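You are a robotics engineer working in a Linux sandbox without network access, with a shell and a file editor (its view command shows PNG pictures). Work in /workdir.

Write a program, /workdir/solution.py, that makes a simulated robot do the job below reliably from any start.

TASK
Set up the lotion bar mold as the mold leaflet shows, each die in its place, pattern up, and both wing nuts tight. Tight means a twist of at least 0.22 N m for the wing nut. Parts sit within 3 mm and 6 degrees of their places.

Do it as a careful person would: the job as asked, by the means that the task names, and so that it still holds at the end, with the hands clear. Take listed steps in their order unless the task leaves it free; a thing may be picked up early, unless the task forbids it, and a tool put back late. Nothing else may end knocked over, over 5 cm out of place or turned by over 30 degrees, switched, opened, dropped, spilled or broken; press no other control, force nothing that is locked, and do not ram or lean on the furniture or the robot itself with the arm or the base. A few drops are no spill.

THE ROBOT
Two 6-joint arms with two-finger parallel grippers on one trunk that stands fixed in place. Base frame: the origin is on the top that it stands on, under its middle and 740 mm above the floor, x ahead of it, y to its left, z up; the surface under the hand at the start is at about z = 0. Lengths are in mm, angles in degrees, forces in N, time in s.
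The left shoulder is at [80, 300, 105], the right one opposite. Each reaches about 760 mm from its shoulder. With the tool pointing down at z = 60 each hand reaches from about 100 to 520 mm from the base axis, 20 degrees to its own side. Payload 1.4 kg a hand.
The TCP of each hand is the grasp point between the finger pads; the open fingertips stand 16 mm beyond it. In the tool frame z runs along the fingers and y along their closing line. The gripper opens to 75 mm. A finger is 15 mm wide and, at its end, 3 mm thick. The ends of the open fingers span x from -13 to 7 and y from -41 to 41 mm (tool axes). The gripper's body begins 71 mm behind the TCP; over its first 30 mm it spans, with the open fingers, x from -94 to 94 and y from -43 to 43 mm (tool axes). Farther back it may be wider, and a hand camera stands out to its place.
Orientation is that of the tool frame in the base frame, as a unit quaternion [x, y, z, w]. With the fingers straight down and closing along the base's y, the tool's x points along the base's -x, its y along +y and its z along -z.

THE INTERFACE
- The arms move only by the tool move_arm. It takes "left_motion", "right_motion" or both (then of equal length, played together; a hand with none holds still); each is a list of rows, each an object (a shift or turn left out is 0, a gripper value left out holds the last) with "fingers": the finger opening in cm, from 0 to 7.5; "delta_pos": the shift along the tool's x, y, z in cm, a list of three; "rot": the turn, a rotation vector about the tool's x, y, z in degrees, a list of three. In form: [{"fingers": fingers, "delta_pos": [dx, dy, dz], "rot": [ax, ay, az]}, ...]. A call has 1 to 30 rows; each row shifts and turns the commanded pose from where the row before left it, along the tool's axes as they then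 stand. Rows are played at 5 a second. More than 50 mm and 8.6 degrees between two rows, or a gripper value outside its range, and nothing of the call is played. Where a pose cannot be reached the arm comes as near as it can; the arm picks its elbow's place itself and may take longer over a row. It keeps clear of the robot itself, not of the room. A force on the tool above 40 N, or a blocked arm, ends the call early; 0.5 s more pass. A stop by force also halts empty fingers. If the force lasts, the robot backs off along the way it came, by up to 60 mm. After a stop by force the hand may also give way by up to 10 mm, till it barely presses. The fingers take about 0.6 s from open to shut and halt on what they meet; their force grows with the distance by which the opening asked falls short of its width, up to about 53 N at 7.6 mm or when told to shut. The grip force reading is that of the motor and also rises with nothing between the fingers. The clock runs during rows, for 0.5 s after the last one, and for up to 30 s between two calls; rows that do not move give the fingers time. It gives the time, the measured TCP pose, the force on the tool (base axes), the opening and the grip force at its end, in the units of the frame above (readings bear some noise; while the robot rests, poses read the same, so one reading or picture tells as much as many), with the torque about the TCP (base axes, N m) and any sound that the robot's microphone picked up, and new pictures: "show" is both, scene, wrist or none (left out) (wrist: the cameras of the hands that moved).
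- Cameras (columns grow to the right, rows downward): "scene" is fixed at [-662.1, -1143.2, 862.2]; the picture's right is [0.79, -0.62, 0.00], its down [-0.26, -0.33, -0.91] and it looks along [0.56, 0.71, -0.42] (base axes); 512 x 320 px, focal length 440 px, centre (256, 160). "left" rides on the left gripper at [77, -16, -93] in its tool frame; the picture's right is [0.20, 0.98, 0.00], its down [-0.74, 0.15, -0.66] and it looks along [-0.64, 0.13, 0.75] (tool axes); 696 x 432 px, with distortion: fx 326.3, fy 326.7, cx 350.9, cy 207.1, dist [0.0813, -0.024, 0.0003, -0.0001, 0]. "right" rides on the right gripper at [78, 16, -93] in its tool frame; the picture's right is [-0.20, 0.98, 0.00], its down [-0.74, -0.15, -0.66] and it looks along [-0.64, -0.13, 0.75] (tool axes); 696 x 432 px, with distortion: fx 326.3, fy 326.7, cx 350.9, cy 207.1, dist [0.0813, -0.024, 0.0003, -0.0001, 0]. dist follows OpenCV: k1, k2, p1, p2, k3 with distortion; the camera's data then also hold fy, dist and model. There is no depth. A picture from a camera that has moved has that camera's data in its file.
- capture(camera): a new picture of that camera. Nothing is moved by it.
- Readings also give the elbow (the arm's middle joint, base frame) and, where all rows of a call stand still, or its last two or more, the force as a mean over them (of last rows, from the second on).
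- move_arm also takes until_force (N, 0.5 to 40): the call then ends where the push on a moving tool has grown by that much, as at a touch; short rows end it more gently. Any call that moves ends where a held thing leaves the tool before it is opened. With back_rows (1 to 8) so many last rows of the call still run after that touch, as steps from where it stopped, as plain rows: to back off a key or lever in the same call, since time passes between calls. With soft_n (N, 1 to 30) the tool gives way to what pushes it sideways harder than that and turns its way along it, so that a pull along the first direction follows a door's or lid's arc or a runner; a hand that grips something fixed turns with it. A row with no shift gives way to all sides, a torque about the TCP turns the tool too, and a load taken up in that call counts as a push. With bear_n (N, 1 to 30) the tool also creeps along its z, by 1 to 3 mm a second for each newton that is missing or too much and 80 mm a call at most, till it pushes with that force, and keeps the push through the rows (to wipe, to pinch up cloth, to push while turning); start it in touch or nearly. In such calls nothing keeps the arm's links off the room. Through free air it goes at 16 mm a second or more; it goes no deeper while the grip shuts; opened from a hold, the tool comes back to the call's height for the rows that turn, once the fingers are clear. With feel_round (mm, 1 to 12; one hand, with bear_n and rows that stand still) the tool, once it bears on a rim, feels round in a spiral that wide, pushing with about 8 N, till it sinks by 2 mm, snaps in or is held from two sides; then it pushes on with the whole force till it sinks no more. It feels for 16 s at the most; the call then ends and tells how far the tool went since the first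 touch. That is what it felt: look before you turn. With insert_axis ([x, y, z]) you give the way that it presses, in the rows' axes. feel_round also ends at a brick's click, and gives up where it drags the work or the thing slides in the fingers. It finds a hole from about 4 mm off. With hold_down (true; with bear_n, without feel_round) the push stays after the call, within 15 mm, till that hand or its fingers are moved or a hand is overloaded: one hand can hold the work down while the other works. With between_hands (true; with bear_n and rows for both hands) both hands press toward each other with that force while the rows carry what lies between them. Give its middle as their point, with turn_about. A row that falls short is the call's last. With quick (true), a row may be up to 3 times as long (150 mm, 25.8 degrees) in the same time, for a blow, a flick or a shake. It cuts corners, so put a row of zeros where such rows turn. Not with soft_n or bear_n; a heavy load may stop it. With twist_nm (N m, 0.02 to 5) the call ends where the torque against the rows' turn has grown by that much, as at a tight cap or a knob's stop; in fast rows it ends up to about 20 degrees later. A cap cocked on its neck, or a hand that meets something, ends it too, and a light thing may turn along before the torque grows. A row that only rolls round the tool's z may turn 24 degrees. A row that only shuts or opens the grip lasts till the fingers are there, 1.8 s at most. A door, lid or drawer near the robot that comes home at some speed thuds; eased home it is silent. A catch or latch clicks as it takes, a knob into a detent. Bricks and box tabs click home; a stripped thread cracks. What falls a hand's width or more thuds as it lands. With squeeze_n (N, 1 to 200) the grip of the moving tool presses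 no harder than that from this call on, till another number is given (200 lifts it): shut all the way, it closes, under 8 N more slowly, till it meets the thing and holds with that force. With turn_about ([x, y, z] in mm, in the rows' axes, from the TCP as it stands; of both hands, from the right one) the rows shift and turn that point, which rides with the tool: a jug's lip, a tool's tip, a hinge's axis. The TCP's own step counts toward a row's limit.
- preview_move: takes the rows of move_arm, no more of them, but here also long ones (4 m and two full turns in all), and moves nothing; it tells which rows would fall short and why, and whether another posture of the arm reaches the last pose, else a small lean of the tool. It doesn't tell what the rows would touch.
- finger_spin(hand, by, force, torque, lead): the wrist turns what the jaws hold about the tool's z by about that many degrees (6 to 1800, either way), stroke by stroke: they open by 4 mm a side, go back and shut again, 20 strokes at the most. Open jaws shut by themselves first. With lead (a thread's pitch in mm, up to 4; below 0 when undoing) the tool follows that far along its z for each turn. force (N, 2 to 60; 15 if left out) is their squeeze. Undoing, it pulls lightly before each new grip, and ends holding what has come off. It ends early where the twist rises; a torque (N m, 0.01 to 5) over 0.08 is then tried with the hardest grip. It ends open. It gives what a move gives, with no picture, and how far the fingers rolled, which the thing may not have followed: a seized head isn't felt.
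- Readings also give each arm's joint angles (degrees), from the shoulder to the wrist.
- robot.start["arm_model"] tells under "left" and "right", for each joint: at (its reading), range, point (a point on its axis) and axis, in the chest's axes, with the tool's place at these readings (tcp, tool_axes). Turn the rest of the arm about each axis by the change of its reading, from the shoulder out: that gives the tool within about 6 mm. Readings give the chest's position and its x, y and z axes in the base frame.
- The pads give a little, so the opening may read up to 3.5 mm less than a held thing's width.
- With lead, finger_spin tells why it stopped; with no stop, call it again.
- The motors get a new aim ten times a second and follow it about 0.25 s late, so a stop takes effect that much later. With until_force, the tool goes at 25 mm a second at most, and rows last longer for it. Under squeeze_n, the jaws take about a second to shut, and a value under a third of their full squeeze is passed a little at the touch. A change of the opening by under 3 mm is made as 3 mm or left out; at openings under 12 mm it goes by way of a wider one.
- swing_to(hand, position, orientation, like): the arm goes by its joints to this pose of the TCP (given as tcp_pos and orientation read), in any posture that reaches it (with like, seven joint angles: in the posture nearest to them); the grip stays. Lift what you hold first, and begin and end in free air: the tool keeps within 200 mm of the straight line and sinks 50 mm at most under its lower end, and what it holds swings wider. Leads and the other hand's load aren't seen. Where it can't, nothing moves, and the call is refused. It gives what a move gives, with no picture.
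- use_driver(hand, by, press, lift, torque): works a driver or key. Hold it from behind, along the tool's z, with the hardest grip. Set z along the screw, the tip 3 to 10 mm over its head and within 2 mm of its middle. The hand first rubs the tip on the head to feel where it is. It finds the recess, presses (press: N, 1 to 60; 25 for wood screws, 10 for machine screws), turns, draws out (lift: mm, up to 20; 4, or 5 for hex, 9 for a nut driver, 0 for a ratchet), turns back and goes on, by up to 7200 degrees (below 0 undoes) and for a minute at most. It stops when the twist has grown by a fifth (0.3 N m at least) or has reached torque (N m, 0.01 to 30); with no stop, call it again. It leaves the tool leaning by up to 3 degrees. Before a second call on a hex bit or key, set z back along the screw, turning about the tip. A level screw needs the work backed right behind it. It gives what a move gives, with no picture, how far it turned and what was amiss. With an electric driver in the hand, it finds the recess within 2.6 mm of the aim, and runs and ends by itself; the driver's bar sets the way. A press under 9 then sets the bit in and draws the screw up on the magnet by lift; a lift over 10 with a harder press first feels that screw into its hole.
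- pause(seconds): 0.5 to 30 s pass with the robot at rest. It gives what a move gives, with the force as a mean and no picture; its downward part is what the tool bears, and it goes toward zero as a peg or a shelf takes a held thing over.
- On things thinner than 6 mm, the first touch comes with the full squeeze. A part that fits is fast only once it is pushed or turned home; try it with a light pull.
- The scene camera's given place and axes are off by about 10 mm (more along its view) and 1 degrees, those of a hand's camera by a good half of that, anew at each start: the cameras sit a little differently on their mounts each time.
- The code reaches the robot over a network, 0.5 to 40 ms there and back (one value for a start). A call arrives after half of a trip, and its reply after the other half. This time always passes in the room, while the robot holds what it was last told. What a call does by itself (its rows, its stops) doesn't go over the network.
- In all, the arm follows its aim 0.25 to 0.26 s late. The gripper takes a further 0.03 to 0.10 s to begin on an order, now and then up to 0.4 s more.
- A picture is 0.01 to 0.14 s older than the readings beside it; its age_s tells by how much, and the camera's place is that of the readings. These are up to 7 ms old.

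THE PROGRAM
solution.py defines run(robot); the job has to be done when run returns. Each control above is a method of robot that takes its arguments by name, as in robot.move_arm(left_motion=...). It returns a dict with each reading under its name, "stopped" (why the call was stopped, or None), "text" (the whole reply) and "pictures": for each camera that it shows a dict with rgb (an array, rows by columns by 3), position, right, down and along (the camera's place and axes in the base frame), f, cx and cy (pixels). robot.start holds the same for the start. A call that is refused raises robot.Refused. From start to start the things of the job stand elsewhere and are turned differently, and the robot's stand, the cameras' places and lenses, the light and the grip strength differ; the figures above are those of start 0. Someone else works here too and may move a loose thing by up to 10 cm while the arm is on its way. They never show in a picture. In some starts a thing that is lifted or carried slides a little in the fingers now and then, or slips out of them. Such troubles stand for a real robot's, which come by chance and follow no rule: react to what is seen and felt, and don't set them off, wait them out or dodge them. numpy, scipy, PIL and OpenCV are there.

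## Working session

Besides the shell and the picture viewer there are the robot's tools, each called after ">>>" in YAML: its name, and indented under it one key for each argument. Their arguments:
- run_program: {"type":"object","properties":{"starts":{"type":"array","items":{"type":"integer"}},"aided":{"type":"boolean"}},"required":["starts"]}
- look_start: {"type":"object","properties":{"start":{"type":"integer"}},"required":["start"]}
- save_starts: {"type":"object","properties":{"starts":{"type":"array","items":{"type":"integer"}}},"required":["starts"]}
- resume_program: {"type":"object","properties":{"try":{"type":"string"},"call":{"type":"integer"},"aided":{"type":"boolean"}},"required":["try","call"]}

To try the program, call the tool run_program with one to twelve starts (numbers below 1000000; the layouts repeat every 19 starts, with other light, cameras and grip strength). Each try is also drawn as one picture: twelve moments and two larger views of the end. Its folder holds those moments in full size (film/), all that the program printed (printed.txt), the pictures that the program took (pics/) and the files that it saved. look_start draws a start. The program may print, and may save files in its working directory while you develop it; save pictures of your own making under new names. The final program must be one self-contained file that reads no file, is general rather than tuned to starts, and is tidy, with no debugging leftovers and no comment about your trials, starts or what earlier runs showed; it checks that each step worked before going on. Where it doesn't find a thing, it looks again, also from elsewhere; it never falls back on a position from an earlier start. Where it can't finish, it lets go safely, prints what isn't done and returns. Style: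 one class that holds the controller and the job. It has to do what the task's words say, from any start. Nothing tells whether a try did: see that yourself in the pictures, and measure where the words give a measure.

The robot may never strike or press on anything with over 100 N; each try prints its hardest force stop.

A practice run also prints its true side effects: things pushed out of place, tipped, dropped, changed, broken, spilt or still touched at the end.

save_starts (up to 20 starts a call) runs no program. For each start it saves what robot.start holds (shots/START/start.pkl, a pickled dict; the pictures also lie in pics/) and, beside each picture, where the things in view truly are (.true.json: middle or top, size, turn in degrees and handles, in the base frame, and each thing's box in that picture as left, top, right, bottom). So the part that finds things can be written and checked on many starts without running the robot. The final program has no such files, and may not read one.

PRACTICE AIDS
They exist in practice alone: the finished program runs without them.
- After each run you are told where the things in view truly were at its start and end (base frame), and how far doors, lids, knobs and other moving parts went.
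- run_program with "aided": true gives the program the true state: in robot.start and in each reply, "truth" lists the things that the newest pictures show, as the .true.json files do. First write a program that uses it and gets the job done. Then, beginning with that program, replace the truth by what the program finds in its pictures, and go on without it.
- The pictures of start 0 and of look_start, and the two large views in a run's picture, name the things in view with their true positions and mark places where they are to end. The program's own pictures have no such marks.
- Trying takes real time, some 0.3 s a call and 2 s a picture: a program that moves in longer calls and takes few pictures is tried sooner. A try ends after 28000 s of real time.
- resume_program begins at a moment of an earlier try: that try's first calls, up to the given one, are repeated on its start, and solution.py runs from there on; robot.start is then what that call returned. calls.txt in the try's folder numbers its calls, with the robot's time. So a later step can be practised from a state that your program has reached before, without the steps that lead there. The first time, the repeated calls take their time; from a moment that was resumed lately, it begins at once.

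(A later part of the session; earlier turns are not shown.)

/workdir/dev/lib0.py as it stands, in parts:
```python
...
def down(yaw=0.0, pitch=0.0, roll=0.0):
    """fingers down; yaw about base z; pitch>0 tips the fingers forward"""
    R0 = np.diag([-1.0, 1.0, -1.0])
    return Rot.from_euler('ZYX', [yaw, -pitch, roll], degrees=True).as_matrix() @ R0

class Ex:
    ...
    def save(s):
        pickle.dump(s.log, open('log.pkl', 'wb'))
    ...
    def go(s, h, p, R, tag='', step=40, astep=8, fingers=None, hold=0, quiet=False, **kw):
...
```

```bash
cd /workdir/runs/003_start3; ls -R . | head -70; head -c 5000 printed.txt; cat calls.txt | cut -c1-200; python3 -c "
import pickle
L=pickle.load(open('log.pkl','rb'))
for i in (7,9,11): print(L[i]['text'],'\n')
print(L[7].keys())
"
```

```text
.:
calls.txt
film
film.png
log.pkl
pics
printed.txt
solution.py

./film:
00_0s.png
01_0s.png
02_6s.png
03_6s.png
04_6s.png
05_11s.png
06_11s.png
07_16s.png
08_16s.png
09_16s.png
10_16s.png
11_16s.png

./pics:
000_left.json
000_left.png
000_right.json
000_right.png
000_scene.json
000_scene.png
001_left.json
001_left.png
002_left.json
002_left.png
003_left.json
003_left.png
004_left.json
004_left.png
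006_left.json
006_left.png
007_left.json
007_left.png
008_left.json
008_left.png
009_left.json
009_left.png
011_left.json
011_left.png
012_left.json
012_left.png
013_right.json
013_right.png
014_right.json
014_right.png
['stopped', 'text', 'time', 'left_tcp_pos', 'left_orientation', 'left_contact_force', 'left_ft_torque', 'left_finger_gap', 'left_grip_force', 'left_joint angles', 'left_elbow', 'right_tcp_pos', 'right_orientation', 'right_contact_force', 'right_ft_torque', 'right_finger_gap', 'right_grip_force', 'right_joint angles', 'right_elbow', 'chest position', 'chest axes', 'truth', 'pictures', 'arm_model']
[{'name': 'mold plate', 'centre': [334.0, 129.0, 43.0], 'size': [260.0, 100.0, 85.0], 'yaw': 22.0, 'tilt': 0, 'foot_top_z': [0.0, 85.0]}, {'name': 'honeycomb die', 'centre': [219.0, -239.0, 12.0], 'size': [48.0, 34.0, 14.0], 'yaw': -89.0, 'tilt': 0, 'foot_top_z': [5.0, 19.0]}, {'name': 'flower die', 'centre': [221.0, -327.0, 12.0], 'size': [48.0, 34.0, 14.0], 'yaw': -89.0, 'tilt': 0, 'foot_top_z': [5.0, 19.0]}, {'name': 'leaf die', 'centre': [217.0, -151.0, 12.0], 'size': [48.0, 34.0, 14.0], 'yaw': -89.0, 'tilt': 0, 'foot_top_z': [5.0, 19.0]}, {'name': 'grooved side wall', 'centre': [260.0, 481.0, 28.0], 'size': [186.0, 11.0, 46.0], 'yaw': -108.0, 'tilt': 0, 'foot_top_z': [5.0, 51.0]}, {'name': 'grooved side wall', 'centre': [326.0, 459.0, 28.0], 'size': [186.0, 11.0, 46.0], 'yaw': -108.0, 'tilt': 0, 'foot_top_z': [5.0, 51.0]}, {'name': 'divider', 'centre': [377.0, -137.0, 25.0], 'size': [6.0, 43.0, 40.0], 'yaw': -89.0, 'tilt': 0, 'foot_top_z': [5.0, 45.0]}, {'name': 'divider', 'centre': [378.0, -203.0, 25.0], 'size': [6.0, 43.0, 40.0], 'yaw': -89.0, 'tilt': 0, 'foot_top_z': [5.0, 45.0]}, {'name': 'divider', 'centre': [380.0, -269.0, 25.0], 'size': [6.0, 43.0, 40.0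], 'yaw': -89.0, 'tilt': 0, 'foot_top_z': [5.0, 45.0]}, {'name': 'divider', 'centre': [381.0, -335.0, 25.0], 'size': [6.0, 43.0, 40.0], 'yaw': -89.0, 'tilt': 0, 'foot_top_z': [5.0, 45.0]}, {'name': 'clamp frame', 'centre': [411.0, 431.0, 19.0], 'size': [250.0, 58.0, 8.0], 'yaw': -108.0, 'tilt': 0, 'foot_top_z': [15.0, 23.0]}, {'name': 'wing nut', 'centre': [293.0, -187.0, 16.0], 'size': [41.0, 18.0, 21.0], 'yaw': -89.0, 'tilt': 0, 'foot_top_z': [5.0, 26.0]}, {'name': 'wing nut', 'centre': [295.0, -287.0, 16.0], 'size': [41.0, 18.0, 21.0], 'yaw': -89.0, 'tilt': 0, 'foot_top_z': [5.0, 26.0]}, {'name': 'mold die tray', 'centre': [299.0, -237.0, 7.0], 'size': [290.0, 270.0, 13.0], 'yaw': -89.0, 'tilt': 0, 'foot_top_z': [0.0, 13.0]}, {'name': 'mold wall tray', 'centre': [340.0, 454.0, 8.0], 'size': [290.0, 270.0, 15.0], 'yaw': -108.0, 'tilt': 0, 'foot_top_z': [0.0, 15.0]}, {'name': 'mold leaflet', 'centre': [637.0, 330.0, 133.0], 'size': [420.0, 193.0, 265.0], 'yaw': -90.0, 'tilt': 0, 'foot_top_z': [0.0, 265.0]}]
a left t 1.4 cmd [380. 330. 260.] err [-1.6  0.  -0.6] [-0.1  0.1  0.2] F [-1.1, -1.0, -2.7] T [0.04, -0.08, 0.06] gap 75.0 q [-6.3, -0.6, 0.0, 75.8, 75.0, 86.8, -5.3] None
time: 1.4
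left_tcp_pos: [378.4, 330.0, 259.4]
left_orientation: [-0.002, 0.966, 0.0, 0.258]
left_contact_force: [-1.1, -1.0, -2.7]
left_ft_torque: [0.04, -0.08, 0.06]
left_finger_gap: 75.0
left_grip_force: 0.0
left_joint angles: [-6.3, -0.6, 0.0, 75.8, 75.0, 86.8, -5.3]
left_elbow: [77.1, 302.2, 369.1]
right_tcp_pos: [399.0, -298.1, 130.9]
right_orientation: [0.002, 1.0, 0.001, 0.002]
right_contact_force: [0.8, 1.2, 1.5]
right_ft_torque: [0.04, 0.01, 0.0]
right_finger_gap: 75.0
right_grip_force: 0.0
right_joint angles: [0.2, 24.9, 0.0, 72.7, 82.2, 89.9, 0.4]
right_elbow: [191.0, -299.9, 344.1]
left joints allow a turn about the tool's z of: [120.0, -130.0]
chest position: [0.1, -0.0, 104.9]
chest axes: [[1.0, 0.0, 0.0], [0.0, 1.0, 0.0], [0.0, 0.0, 1.0]]
b left t 2.7 cmd [420. 330. 280.] err [-0.1  1.1 -0.4] [-0.  -0.  -0.2] F [2.4, -0.5, 3.0] T [0.01, 0.08, 0.03] gap 75.0 q [-7.2, -14.0, 0.0, 96.2, 43.1, 84.0, -4.2] None
c left t 4.1 cmd [500. 430. 260.] err [-1.2 -1.   0.9] [-0.4  0.4  0.2] F [-2.8, -1.5, -3.4] T [0.02, 0.07, 0.06] gap 75.0 q [-21.5, 7.1, 0.0, 80.3, 39.9, 72.5, -12.4] None
d left t 5.6 cmd [500. 230. 260.] err [ 0.1 -2.2  1.8] [-0.3 -0.2 -0.3] F [-4.0, 0.6, -3.9] T [0.01, -0.02, -0.04] gap 75.0 q [12.2, 2.7, 0.0, 85.6, 37.0, 99.6, 7.0] None
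e left t 6.8 cmd [450. 230. 170.] err [-0.1 -3.7  4.7] [ 0.1 -0.  -0.2] F [-0.2, 0.3, -1.3] T [-0.01, -0.08, -0.03] gap 75.0 q [13.6, -2.5, 0.0, 104.5, 33.8, 99.5, 9.5] None
e left t 8.4 cmd [450. 430. 170.] err [-1.1 -1.   1. ] [-0.  -0.   0.1] F [-2.6, -2.4, -2.8] T [0.01, -0.06, 0.07] gap 75.0 q [-23.1, 1.4, 0.0, 101.3, 34.7, 74.0, -16.6] None
f left t 9.9 cmd [370 430 200] err [17.   0.5 -6.6] [-0.1 -9.6  0.1] F [-4.8, -0.4, -4.1] T [-0.02, -0.03, 0.01] gap 75.0 q [-20.9, 21.9, 0.0, 61.5, 87.6, 86.4, -20.6] None
g left t 11.1 cmd [300 430 140] err [ 29.2  -0.4 -15.7] [-0.2 -9.7 -0.1] F [2.2, 0.3, 0.8] T [-0.03, 0.04, 0.0] gap 75.0 q [-20.8, 23.8, 0.0, 78.6, 87.4, 93.5, -20.6] None
h left t 13.2 cmd [364. 129. 200.] err [ 12.   28.4 -14. ] [-0.2 -8.   2.6] F [-1.6, 0.6, -2.0] T [-0.06, 0.02, -0.01] gap 75.0 q [26.1, 22.4, 0.0, 62.7, 87.6, 93.4, -1.5] None
i left t 14.2 cmd [364. 129. 120.] err [ 19.6  30.9 -10.6] [-0.  -8.4 1 1.4 s move_arm
2 2.7 s move_arm
3 4.1 s move_arm
4 5.6 s move_arm
5 6.8 s move_arm
6 8.4 s move_arm
7 9.9 s move_arm
8 11.1 s move_arm
9 13.2 s move_arm
10 14.2 s move_arm
11 15.1 s move_arm
12 16.3 s move_arm
time: 9.9
left_tcp_pos: [387.0, 430.5, 193.4]
left_orientation: [-0.001, 0.996, -0.001, 0.084]
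left_contact_force: [-4.8, -0.4, -4.1]
left_ft_torque: [-0.02, -0.03, 0.01]
left_finger_gap: 75.0
left_grip_force: 0.1
left_joint angles: [-20.9, 21.9, 0.0, 61.5, 87.6, 86.4, -20.6]
left_elbow: [170.9, 342.1, 349.8]
left hand out of reach, approached as far as the arm can: row 5 (row 5: joint 4 at its end (1 is at the shoulder); short by 3.0 mm and 2.0 degrees)
right_tcp_pos: [398.9, -298.2, 130.9]
right_orientation: [0.002, 1.0, 0.001, 0.002]
right_contact_force: [-0.5, 0.1, 0.1]
right_ft_torque: [-0.02, 0.02, -0.05]
right_finger_gap: 75.0
right_grip_force: 0.0
right_joint angles: [0.2, 24.9, 0.0, 72.7, 82.2, 89.9, 0.4]
right_elbow: [191.0, -299.9, 344.1]
left joints allow a turn about the tool's z of: [100.0, -140.0]
chest position: [0.1, -0.0, 104.9]
chest axes: [[1.0, 0.0, 0.0], [0.0, 1.0, 0.0], [0.0, 0.0, 1.0]] 

time: 13.2
left_tcp_pos: [376.0, 157.4, 186.0]
left_orientation: [0.236, 0.969, 0.016, 0.068]
left_contact_force: [-1.6, 0.6, -2.0]
left_ft_torque: [-0.06, 0.02, -0.01]
left_finger_gap: 75.0
left_grip_force: 0.0
left_joint angles: [26.1, 22.4, 0.0, 62.7, 87.6, 93.4, -1.5]
left_elbow: [168.1, 246.9, 348.9]
left hand out of reach, approached as far as the arm can: row 8 (row 8: joint 4 at its end (1 is at the shoulder); short by 32.0 mm and 3.0 degrees)
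right_tcp_pos: [398.9, -298.3, 130.9]
right_orientation: [0.002, 1.0, 0.001, 0.002]
right_contact_force: [0.3, -0.2, 0.0]
right_ft_torque: [0.01, -0.01, -0.02]
right_finger_gap: 75.0
right_grip_force: 0.0
right_joint angles: [0.2, 24.9, 0.0, 72.7, 82.2, 89.9, 0.4]
right_elbow: [191.0, -299.9, 344.1]
left joints allow a turn about the tool's z of: [120.0, -120.0]
chest position: [0.1, -0.0, 104.9]
chest axes: [[1.0, 0.0, 0.0], [0.0, 1.0, 0.0], [0.0, 0.0, 1.0]] 

time: 15.1
left_tcp_pos: [383.5, 160.0, 109.4]
left_orientation: [0.232, 0.972, 0.04, -0.015]
left_contact_force: [0.1, -0.7, 2.1]
left_ft_torque: [0.02, 0.02, -0.02]
left_finger_gap: 75.0
left_grip_force: 0.1
left_joint angles: [25.5, 30.8, 0.0, 69.5, 82.2, 94.1, -1.3]
left_elbow: [200.0, 233.1, 332.0]
right_tcp_pos: [369.6, -262.8, 165.3]
right_orientation: [0.0, 1.0, 0.002, 0.002]
right_contact_force: [4.8, 0.4, 2.8]
right_ft_torque: [0.02, -0.01, 0.04]
right_finger_gap: 75.0
right_grip_force: 0.2
right_joint angles: [5.9, 19.4, 0.0, 72.5, 87.9, 89.8, 6.0]
right_elbow: [166.8, -289.0, 354.1]
right hand out of reach, approached as far as the arm can: row 2 (row 2: joint 4 at its end (1 is at the shoulder); short by 13.0 mm and 0.0 degrees)
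right joints allow a turn about the tool's z of: [110.0, -130.0]
chest position: [0.1, -0.0, 104.9]
chest axes: [[1.0, 0.0, 0.0], [0.0, 1.0, 0.0], [0.0, 0.0, 1.0]] 

dict_keys(['stopped', 'text', 'time', 'left_tcp_pos', 'left_orientation', 'left_contact_force', 'left_ft_torque', 'left_finger_gap', 'left_grip_force', 'left_joint angles', 'left_elbow', 'left hand out of reach, approached as far as the arm can', 'right_tcp_pos', 'right_orientation', 'right_contact_force', 'right_ft_torque', 'right_finger_gap', 'right_grip_force', 'right_joint angles', 'right_elbow', "left joints allow a turn about the tool's z of", 'chest position', 'chest axes', 'truth', 'pictures', 'tag', 'cmd'])
```

```bash
cd /workdir/dev; cat > grid.py <<'EOF'
import sys,cv2,numpy as np
# usage: grid.py out cols scale rot files...
out,cols,sc,rot=sys.argv[1],int(sys.argv[2]),float(sys.argv[3]),int(sys.argv[4])
ims=[]
for f in sys.argv[5:]:
    im=cv2.imread(f)
    if rot: im=im[::-1,::-1].copy()
    im=cv2.resize(im,None,fx=sc,fy=sc,interpolation=cv2.INTER_CUBIC if sc>1 else cv2.INTER_AREA)
    cv2.putText(im,f.split('/')[-1],(5,15),0,0.5,(0,255,255),1)
    ims.append(im)
h=max(i.shape[0] for i in ims); w=max(i.shape[1] for i in ims)
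ims=[cv2.copyMakeBorder(i,0,h-i.shape[0],0,w-i.shape[1],0) for i in ims]
while len(ims)%cols: ims.append(ims[0]*0)
cv2.imwrite(out,np.vstack([np.hstack(ims[i:i+cols]) for i in range(0,len(ims),cols)]))
EOF
P=../runs/003_start3/pics; python3 grid.py /workdir/g.png 2 1.2 1 $P/00{1,2,3,4,6,7}_left.png;  python3 grid.py /workdir/g2.png 2 1.2 1 $P/0{08,09,11,12}_left.png $P/01{3,4}_right.png
```

```text
(no output)
```

View /workdir/g.png

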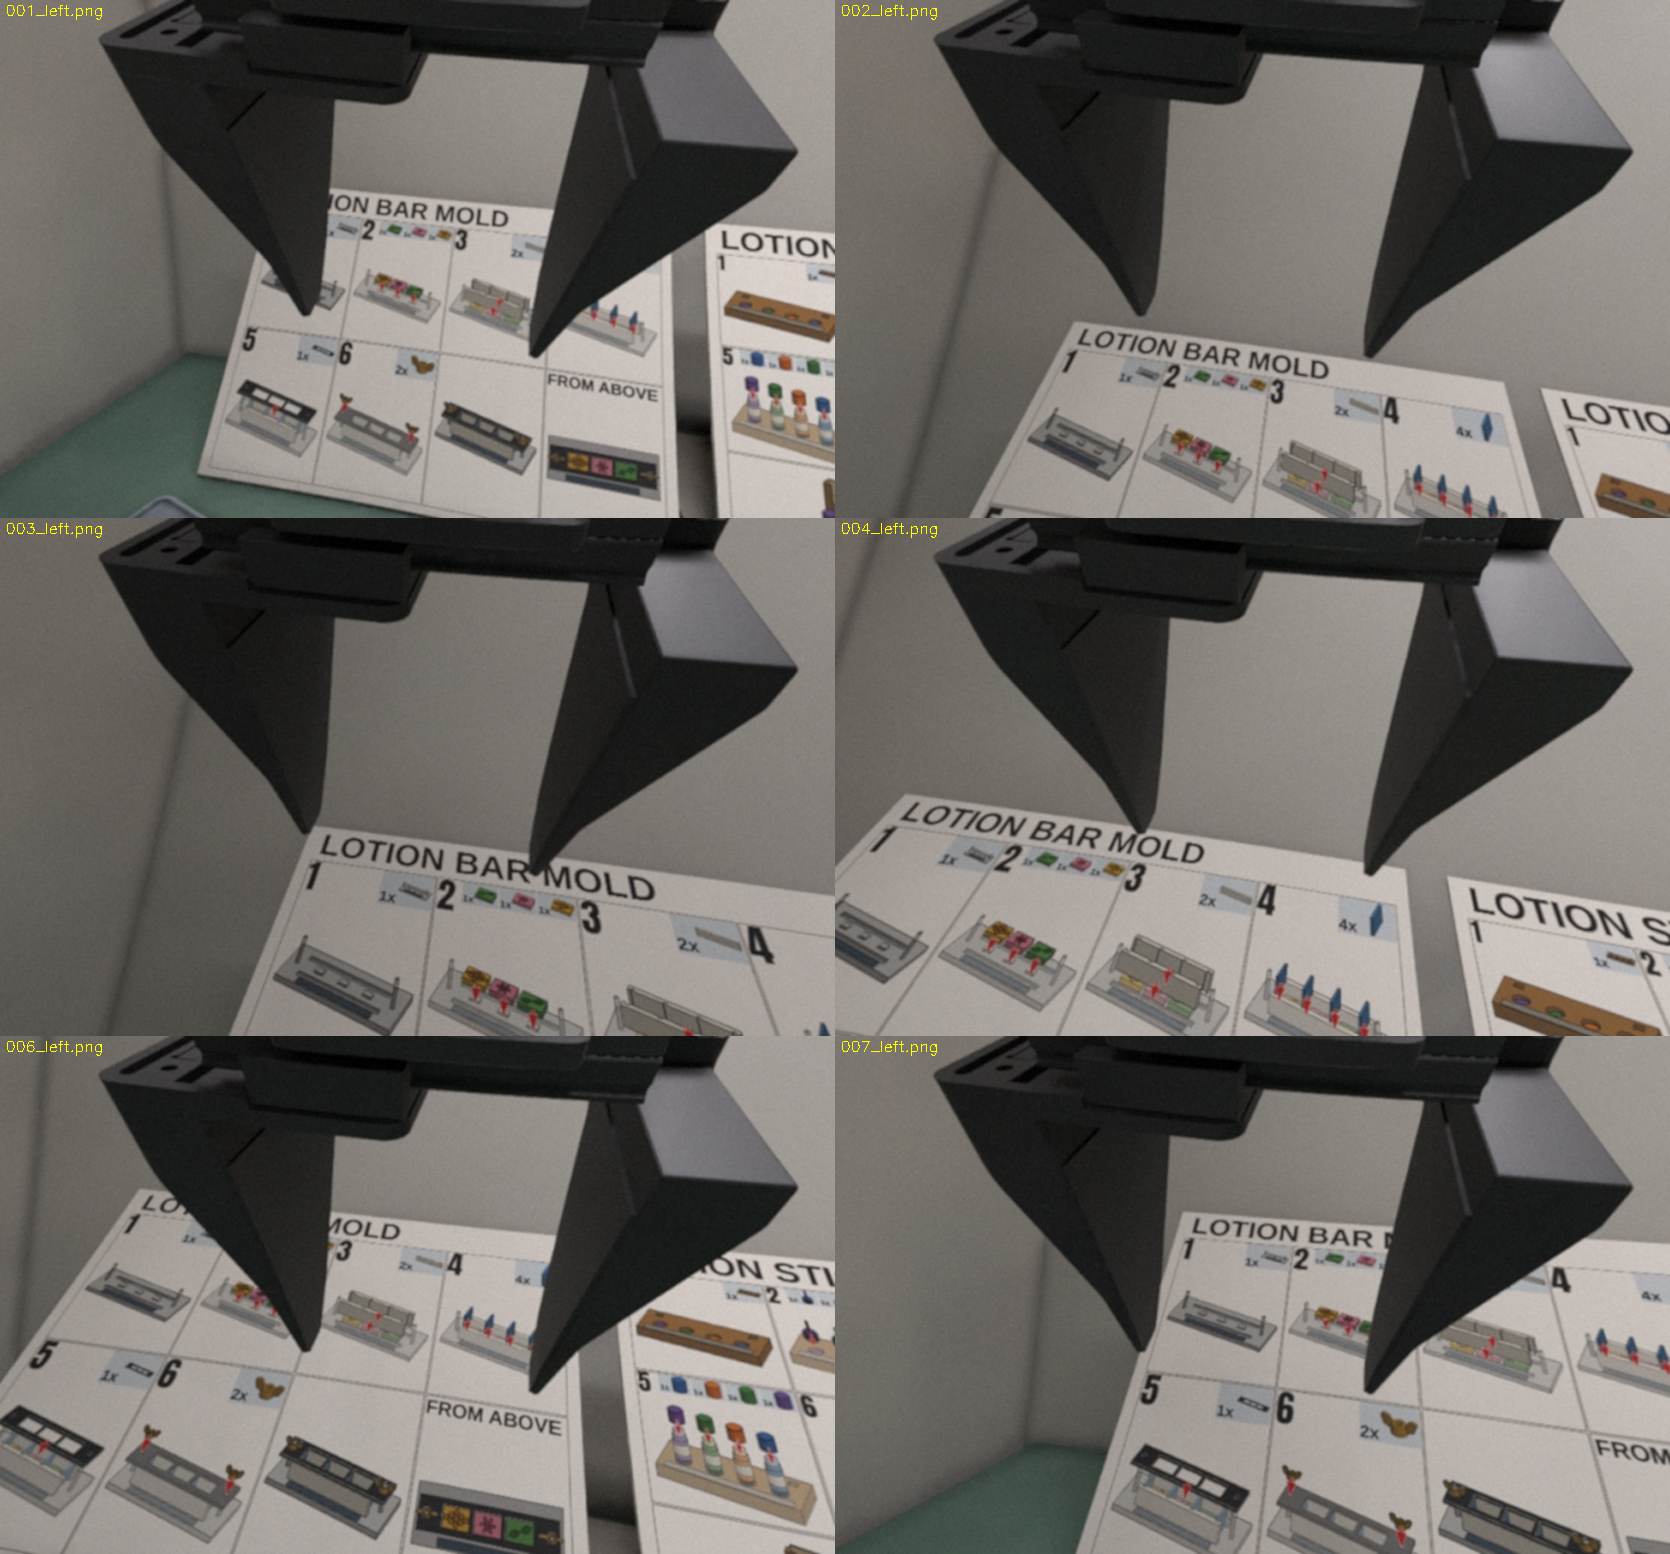

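View /workdir/g2.png

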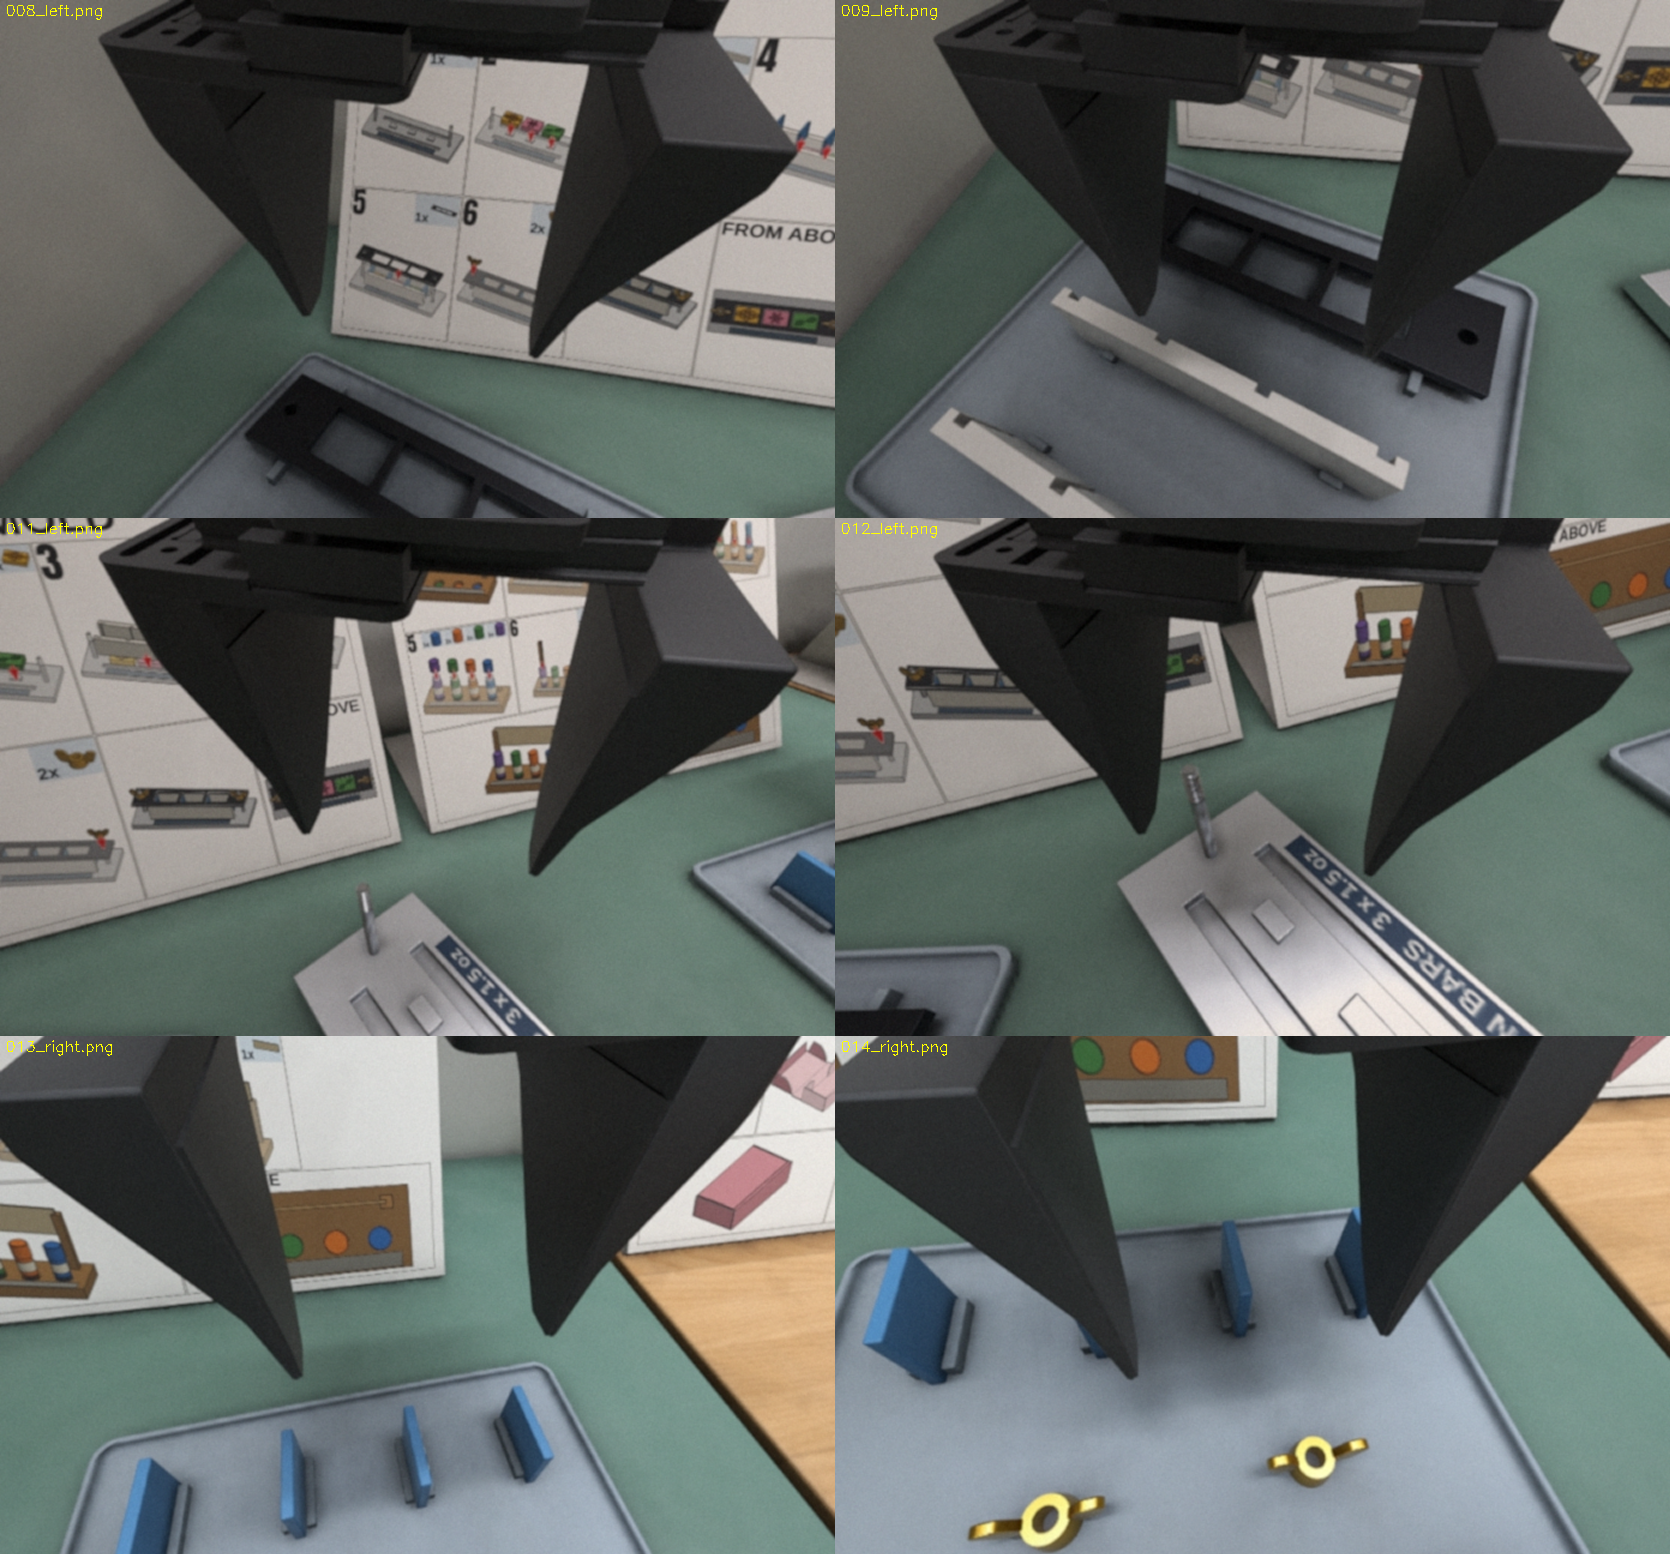

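```bash
cd /workdir/dev && cat > kin.py <<'EOF'
BASE = {'left': np.array([60., 300.]), 'right': np.array([60., -300.])}
LO = np.array([-148, -88, 2, -88, 2, -118.]); HI = np.array([173, 118, 175, 88, 178, 118.])
def ik(h, p, R):
    s = -1 if h == 'left' else 1
    W = np.asarray(p, float) - R @ [44.4, 0, 166.0]
    d = W[:2] - BASE[h]
    az = np.arctan2(d[1], d[0])
    er = np.array([np.cos(az), np.sin(az), 0]); n = np.array([-er[1], er[0], 0])
    z = R[:, 2]
    tot = np.arctan2(z @ er, z[2]) % (2 * np.pi)
    q6 = np.arccos(np.clip(-s * (z @ n), -1, 1))
    r = np.hypot(*d) - 20 - 74.2 * np.sin(tot); hh = W[2] - 105 - 74.2 * np.cos(tot)
    c = (r * r + hh * hh - 264 ** 2 - 252.2 ** 2) / (2 * 264 * 252.2)
    if abs(c) > 1: return None
    e = np.arccos(c)
    q2 = np.arctan2(r, hh) - np.arctan2(252.2 * np.sin(e), 264 + 252.2 * np.cos(e))
    q4 = e + np.radians(13.76)
    a = -np.cos(tot) * er + np.sin(tot) * np.array([0, 0, 1.])
    roll = np.arctan2(np.cross(a, -R[:, 0]) @ z, a @ -R[:, 0])
    return np.degrees([s * az, q2, q4, tot - q2 - q4, q6, s * roll])
def margin(h, p, R):
    q = ik(h, p, R)
    if q is None: return -99
    return min((q - LO).min(), (HI - q).min())
EOF
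cat > t1.py <<'EOF'
exec(open('lib0.py').read()); exec(open('kin.py').read())
L=pickle.load(open('../runs/003_start3/log.pkl','rb'))
for d in L:
    for h in ('left','right'):
        R=Rot.from_quat(d[h+'_orientation']).as_matrix()
        q=np.delete(d[h+'_joint angles'],2)
        if h=='left' or d['tag'] in 'jk': print(h,np.round(ik(h,d[h+'_tcp_pos'],R)-q,2))
for z in (10,20,40,60,80,100,120,140):
    out=[]
    for yaw in (0,45,90,110):
        rr=[r for r in range(60,600,2) if margin('left',[60+r,300,z],down(yaw))>1]
        out.append((rr[0],rr[-1]) if rr else None)
    print(z,out)
EOF
python3 t1.py; python3 - <<'EOF'
import pickle,cv2,numpy as np
ims=[]
for s in range(19):
    st=pickle.load(open(f'/workdir/shots/{s}/start.pkl','rb'))
    ims.append(cv2.resize(st['pictures']['left']['rgb'][::-1,::-1],None,fx=0.55,fy=0.55,interpolation=cv2.INTER_AREA))
ims.append(ims[0]*0)
g=np.vstack([np.hstack(ims[i*4:i*4+4]) for i in range(5)])
cv2.imwrite('/workdir/g.png',g[:,:,::-1])
EOF
```

```text
left [-0.08  0.14 -0.23  0.13  0.32  0.05]
left [ 0.05  0.07 -0.14  0.11  6.25  0.1 ]
left [-0.000e+00  0.000e+00 -2.000e-02 -9.000e-02  1.205e+01  1.000e-02]
left [ 3.00e-02  4.00e-02 -1.00e-01  1.20e-01  3.49e+01 -2.00e-02]
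left [-1.000e-02  1.700e-01 -2.000e-01  1.200e-01 -1.923e+01  8.000e-02]
left [  0.02   0.07  -0.09  -0.   -19.     0.  ]
left [ 3.000e-02  6.000e-02 -2.300e-01  1.100e-01  3.205e+01 -4.000e-02]
left [ 0.01  0.18 -0.27  0.11  7.12  0.1 ]
left [ 0.    0.1  -0.2   0.04 -6.94 -0.02]
left [ 0.03  0.2  -0.22  0.09 -6.86  0.04]
left [-0.04  0.08 -0.12  0.05 -8.03  0.01]
left [-0.    0.19 -0.25  0.2  -8.22  0.05]
right [ 0.    0.09 -0.08 -0.06  0.4  -0.1 ]
left [-0.    0.19 -0.23  0.18 -8.22  0.05]
right [-0.07  0.09 -0.07  0.02  2.06 -0.09]
10 [(60, 468), (60, 480), (60, 510), (60, 526)]
20 [(60, 464), (60, 476), (60, 506), (60, 522)]
40 [(60, 454), (60, 466), (60, 496), (60, 512)]
60 [(60, 440), (60, 452), (60, 484), (60, 498)]
80 [(60, 426), (60, 438), (60, 468), (64, 484)]
100 [(60, 408), (60, 420), (70, 450), (88, 466)]
120 [(62, 384), (70, 396), (96, 426), (112, 442)]
140 [(92, 356), (100, 368), (128, 398), (144, 412)]
```

View /workdir/g.png

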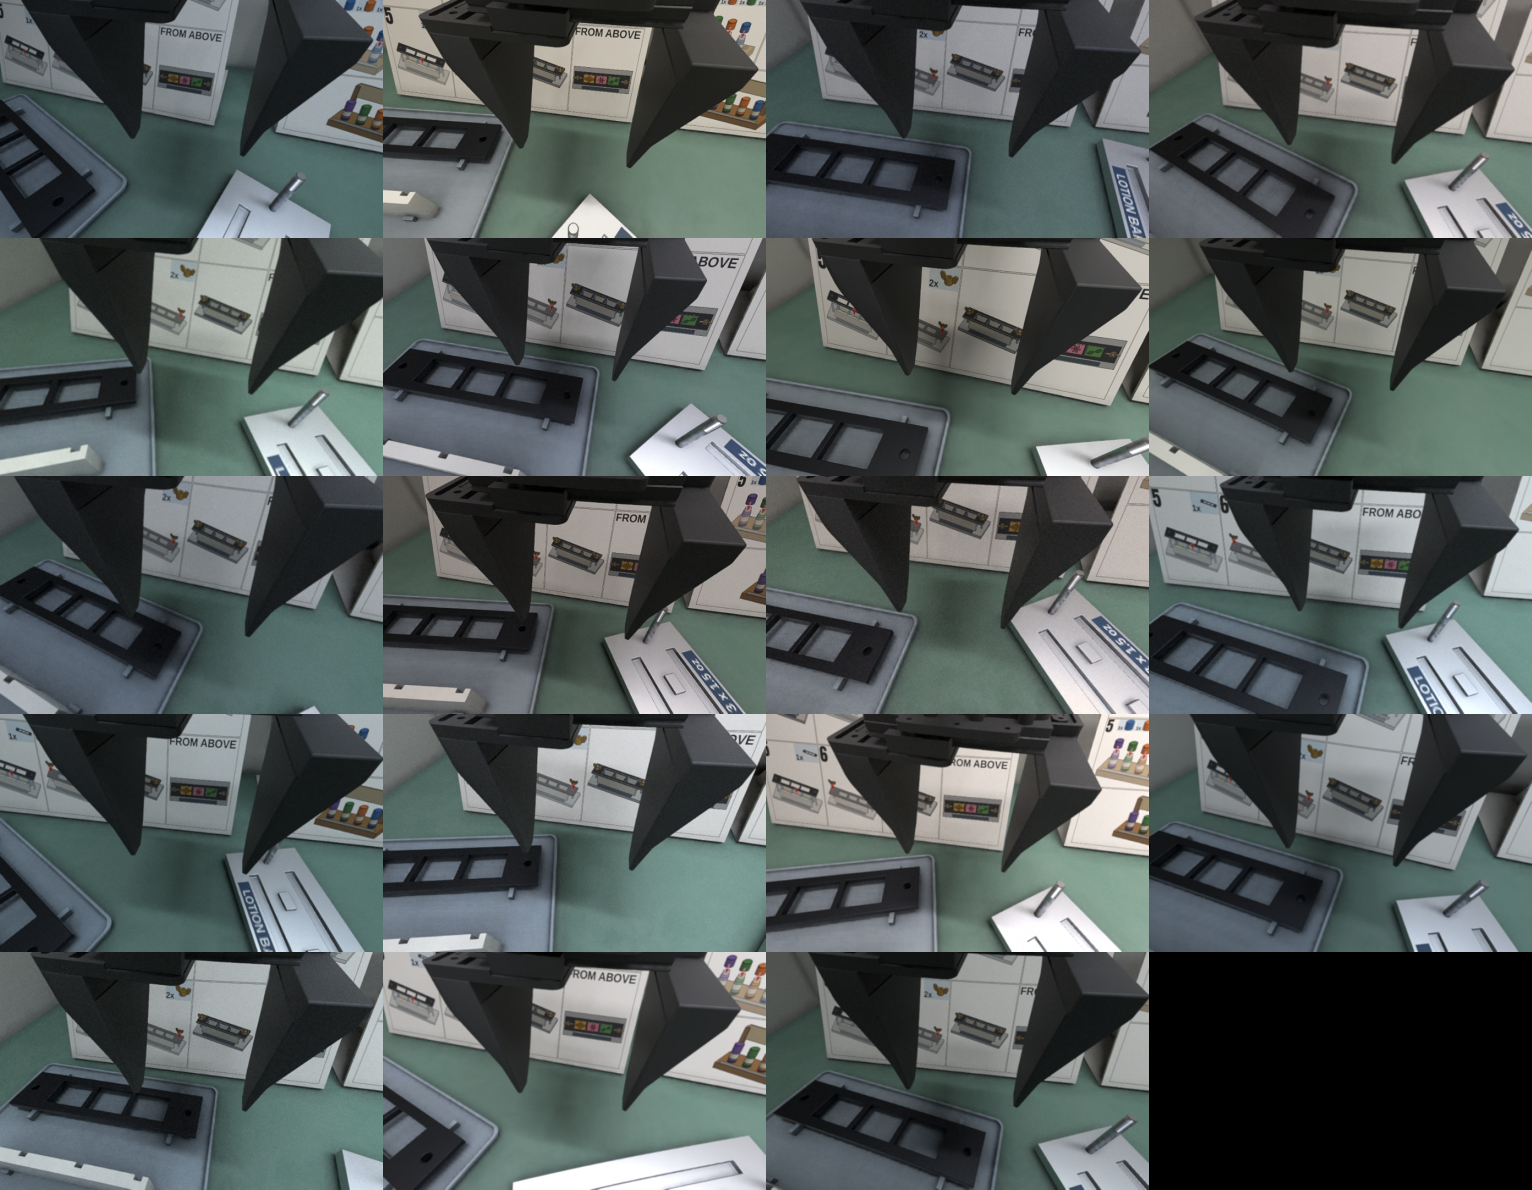

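```bash
cd /workdir/dev && sed -i 's/np.clip(-s \* (z @ n)/np.clip(s * (z @ n)/' kin.py && python3 t1.py | head -4 && cat > e2.py <<'EOF'
def run(robot):
    e = Ex(robot)
    T = {}
    for t in robot.start['truth']: T.setdefault(t['name'], []).append(t)
    def view(h, p, yaw, pitch, tag, **k):
        p = np.array(p, float)
        while margin(h, p, down(yaw, pitch)) < 3 and pitch < 40: pitch += 2
        if margin(h, p, down(yaw, pitch)) < 3:
            print('skip', tag); return
        e.go(h, p, down(yaw, pitch), tag, show='wrist', hold=1, **k)
    def fw(yaw): return np.array([np.cos(np.radians(yaw)), np.sin(np.radians(yaw)), 0])
    P = np.array(T['mold plate'][0]['centre']) * [1, 1, 0]; py = T['mold plate'][0]['yaw']
    L = T['mold leaflet'][0]['centre']
    e.go('left', [380, 300, 150], down(0, 10))
    view('left', [500, L[1]-150, 100], 0, 25, 'leaf')
    view('left', [530, L[1]+20, 200], 0, 35, 'leaf')
    view('left', [380, 250, 150], 0, 10, 'via')
    for yaw in (60, 30, 0, -35, -68, -100, -130):
        view('left', P + fw(yaw) * 45 + [0, 0, 122], yaw, -20, 'plate')
    view('left', P + [0, 0, 122], -68, -20, 'plate')
    for d, z in ((25, 70), (10, 45), (-30, 45), (-60, 50)):
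        view('left', P + fw(-68) * d + [0, 0, z], -68, -10, 'platelow')
    view('left', P + [0, 0, 122], -68, 0, 'via')
    for g in (50, 25, 6, 0):
        e.go('left', P + [0, 0, 122], e.cmd['left'][1], 'fingers', fingers=g, hold=4, show='wrist')
    e.go('left', P + [0, 0, 122], e.cmd['left'][1], 'open', fingers=75, hold=3)
    W = np.array(T['mold wall tray'][0]['centre']) * [1, 1, 0]; wy = T['mold wall tray'][0]['yaw'] + 90
    view('left', [330, 300, 130], 0, 0, 'via')
    view('left', W + fw(wy) * 20 + [0, 0, 120], wy, -20, 'walls')
    view('left', W + fw(wy) * 100 + [0, 0, 85], wy, -20, 'frame')
    view('left', W + fw(wy) * -40 + [0, 0, 85], wy, -20, 'walls')
    for k in (-60, 0, 60, 110):
        view('left', W + fw(wy) * -45 + fw(wy + 90) * k + [0, 0, 80], wy + 90, -20, 'walls')
    view('left', W + fw(wy) * -20 + [0, 0, 85], wy + 135, -10, 'walls')
    view('left', W + fw(wy) * 75 + fw(wy + 90) * 30 + [0, 0, 75], wy + 90, -10, 'frame')
    D = np.array(T['mold die tray'][0]['centre']) * [1, 1, 0]; dy = T['mold die tray'][0]['yaw'] + 90
    view('right', D + fw(dy) * 80 + [0, 0, 80], dy, -10, 'div')
    view('right', D + fw(dy) * 90 + [0, 0, 75], dy + 45, -10, 'div')
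    view('right', D + fw(dy) * 80 + [0, 0, 75], dy + 90, -10, 'div')
    view('right', D + fw(dy) * 0 + fw(dy + 90) * 50 + [0, 0, 60], dy + 90, -10, 'nut')
    view('right', D + fw(dy) * 0 + fw(dy + 90) * 25 + [0, 0, 45], dy + 90, 10, 'nut')
    view('right', D + fw(dy) * -25 + fw(dy + 90) * 50 + [0, 0, 45], dy, 10, 'nut')
    view('right', D + fw(dy) * -10 + fw(dy + 90) * 50 + [0, 0, 50], dy, -10, 'nut')
    for k in (88, 0, -88):
        view('right', D + fw(dy) * -70 + fw(dy + 90) * k + [0, 0, 50], dy, -10, 'die')
    view('right', D + fw(dy) * -50 + [0, 0, 120], dy, -10, 'die')
    # servo
    p = np.array([300, 150, 120.]); R = down(-30)
    e.go('left', [300, 400, 125], down(0)); e.go('left', p, R)
    for ax in range(3):
        for st in [1] * 6 + [-1] * 8:
            p = p + np.eye(3)[ax] * st
            e.go('left', p, R, 'step%d' % ax)
    e.save()
EOF
cat lib0.py kin.py e2.py > ../solution.py
```

```text
left [-0.08  0.14 -0.23  0.13  0.08  0.05]
left [ 0.05  0.07 -0.14  0.11  0.15  0.1 ]
left [-0.    0.   -0.02 -0.09 -0.05  0.01]
left [ 0.03  0.04 -0.1   0.12  0.1  -0.02]
```

>>> run_program:
  starts: [3]
  aided: true

```text
start 3: the program ran to its end; ended at 107 s after 87 calls; force stops 0; side effects: none; picture: runs/004_start3/film.png
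truly, at the start (base frame, mm): mold plate middle [334.0, 129.0, 43.0], turned 22.0 degrees; honeycomb die middle [219.0, -239.0, 12.0], turned -89.0 degrees; flower die middle [221.0, -327.0, 12.0], turned -89.0 degrees; leaf die middle [217.0, -151.0, 12.0], turned -89.0 degrees; grooved side wall middle [260.0, 481.0, 28.0], turned -108.0 degrees; grooved side wall middle [326.0, 459.0, 28.0], turned -108.0 degrees; divider middle [377.0, -137.0, 25.0], turned -89.0 degrees; divider middle [378.0, -203.0, 25.0], turned -89.0 degrees; divider middle [380.0, -269.0, 25.0], turned -89.0 degrees; divider middle [381.0, -335.0, 25.0], turned -89.0 degrees; clamp frame middle [411.0, 431.0, 19.0], turned -108.0 degrees; wing nut middle [293.0, -187.0, 16.0], turned -89.0 degrees; wing nut middle [295.0, -287.0, 16.0], turned -89.0 degrees; mold die tray middle [299.0, -237.0, 7.0], turned -89.0 degrees; mold wall tray middle [340.0, 454.0, 8.0], turned -108.0 degrees; mold leaflet middle [637.0, 330.0, 133.0], turned -90.0 degrees
truly, at the end (base frame, mm): mold plate middle [334.0, 129.0, 43.0], turned 22.0 degrees; honeycomb die middle [219.0, -239.0, 12.0], turned -89.0 degrees; flower die middle [221.0, -327.0, 12.0], turned -89.0 degrees; leaf die middle [217.0, -151.0, 12.0], turned -89.0 degrees; grooved side wall middle [260.0, 481.0, 28.0], turned -108.0 degrees; grooved side wall middle [326.0, 459.0, 28.0], turned -108.0 degrees; divider middle [377.0, -137.0, 25.0], turned -89.0 degrees; divider middle [378.0, -203.0, 25.0], turned -89.0 degrees; divider middle [380.0, -269.0, 25.0], turned -89.0 degrees; divider middle [381.0, -335.0, 25.0], turned -89.0 degrees; clamp frame middle [411.0, 431.0, 19.0], turned -108.0 degrees; wing nut middle [293.0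, -187.0, 16.0], turned -89.0 degrees; wing nut middle [295.0, -287.0, 16.0], turned -89.0 degrees; mold die tray middle [299.0, -237.0, 7.0], turned -89.0 degrees; mold wall tray middle [340.0, 454.0, 8.0], turned -108.0 degrees; mold leaflet middle [637.0, 330.0, 133.0], turned -90.0 degrees
[32.2, 11.4, 0.0, 93.0, 75.3, 90.0, 1.9] None
step2 left t 96.9 cmd [298. 148. 121.] err [0.2 0.5 0.8] [-0.3 -0.3 -0.1] F [-3.1, 1.3, -2.8] T [0.01, -0.04, 0.03] gap 75.0 q [32.2, 11.5, 0.0, 92.6, 75.6, 90.0, 1.9] None
step2 left t 97.6 cmd [298. 148. 122.] err [ 0.1  0.3 -0.2] [-0.3 -0.3 -0.1] F [-1.0, 0.9, -0.6] T [-0.02, -0.05, -0.01] gap 75.0 q [32.2, 11.4, 0.0, 92.6, 75.5, 90.0, 2.0] None
step2 left t 98.4 cmd [298. 148. 123.] err [ 0.3 -0.2  0.1] [-0.3 -0.3 -0.1] F [-1.9, 0.9, -1.7] T [-0.02, -0.02, -0.03] gap 75.0 q [32.2, 11.6, 0.0, 92.2, 75.8, 90.0, 2.0] None
step2 left t 99.1 cmd [298. 148. 124.] err [1.1 0.  0.9] [-0.3 -0.3 -0.1] F [-2.3, 2.6, -2.5] T [0.0, -0.06, -0.02] gap 75.0 q [32.1, 11.7, 0.0, 91.6, 76.3, 90.0, 2.0] None
step2 left t 99.9 cmd [298. 148. 125.] err [ 0.9  0.3 -0.3] [-0.3 -0.2 -0.1] F [1.5, -0.9, 1.5] T [-0.02, -0.01, 0.03] gap 75.0 q [32.1, 11.6, 0.0, 91.8, 76.3, 90.0, 2.0] None
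step2 left t 100.6 cmd [298. 148. 126.] err [ 0.2  1.  -0.3] [-0.3 -0.2 -0.1] F [2.1, -0.9, 1.0] T [0.01, -0.04, 0.03] gap 75.0 q [32.1, 11.5, 0.0, 91.8, 76.5, 90.0, 2.0] None
step2 left t 101.3 cmd [298. 148. 125.] err [0.2 1.  0.6] [-0.3 -0.2 -0.1] F [1.4, -0.8, 0.1] T [0.01, -0.01, 0.04] gap 75.0 q [32.1, 11.5, 0.0, 91.8, 76.5, 90.0, 2.0] None
step2 left t 102.1 cmd [298. 148. 124.] err [0.1 1.  0.9] [-0.1 -0.1 -0.1] F [0.8, -0.8, 0.3] T [-0.01, 0.03, 0.0] gap 75.0 q [32.1, 11.5, 0.0, 91.9, 76.4, 90.0, 2.0] None
step2 left t 102.8 cmd [298. 148. 123.] err [-0.7  1.   1.1] [-0.1 -0.1 -0.3] F [2.0, -1.6, 1.3] T [0.03, 0.03, 0.02] gap 75.0 q [32.1, 11.5, 0.0, 92.1, 76.2, 90.0, 2.0] None
step2 left t 103.6 cmd [298. 148. 122.] err [-1.1  1.7  0.1] [ 0.   0.  -0.1] F [1.8, -1.2, 0.7] T [0.03, 0.02, 0.06] gap 75.0 q [32.1, 11.4, 0.0, 92.7, 75.9, 90.0, 2.0] None
step2 left t 104.3 cmd [298. 148. 121.] err [-0.6  1.4  0.3] [-0.1  0.  -0.1] F [1.6, -0.5, 1.0] T [0.02, 0.02, -0.03] gap 75.0 q [32.0, 11.4, 0.0, 92.8, 75.6, 90.0, 2.0] None
step2 left t 105.0 cmd [298. 148. 120.] err [-0.6  1.5  0. ] [-0.  -0.1 -0. ] F [-2.7, 1.1, -2.1] T [0.03, 0.04, 0.04] gap 75.0 q [32.0, 11.5, 0.0, 93.1, 75.4, 90.0, 2.0] None
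step2 left t 105.8 cmd [298. 148. 119.] err [-0.9  0.9  1. ] [-0.  -0.1 -0.2] F [-1.9, 0.3, -1.2] T [0.04, 0.01, 0.03] gap 75.0 q [32.2, 11.5, 0.0, 93.0, 75.4, 90.0, 2.0] None
step2 left t 106.5 cmd [298. 148. 118.] err [-0.1  0.2  0.5] [-0.1 -0.1 -0.3] F [-0.3, -0.3, 1.0] T [-0.01, 0.03, 0.02] gap 75.0 q [32.2, 11.6, 0.0, 93.3, 74.9, 90.0, 2.0] None
```

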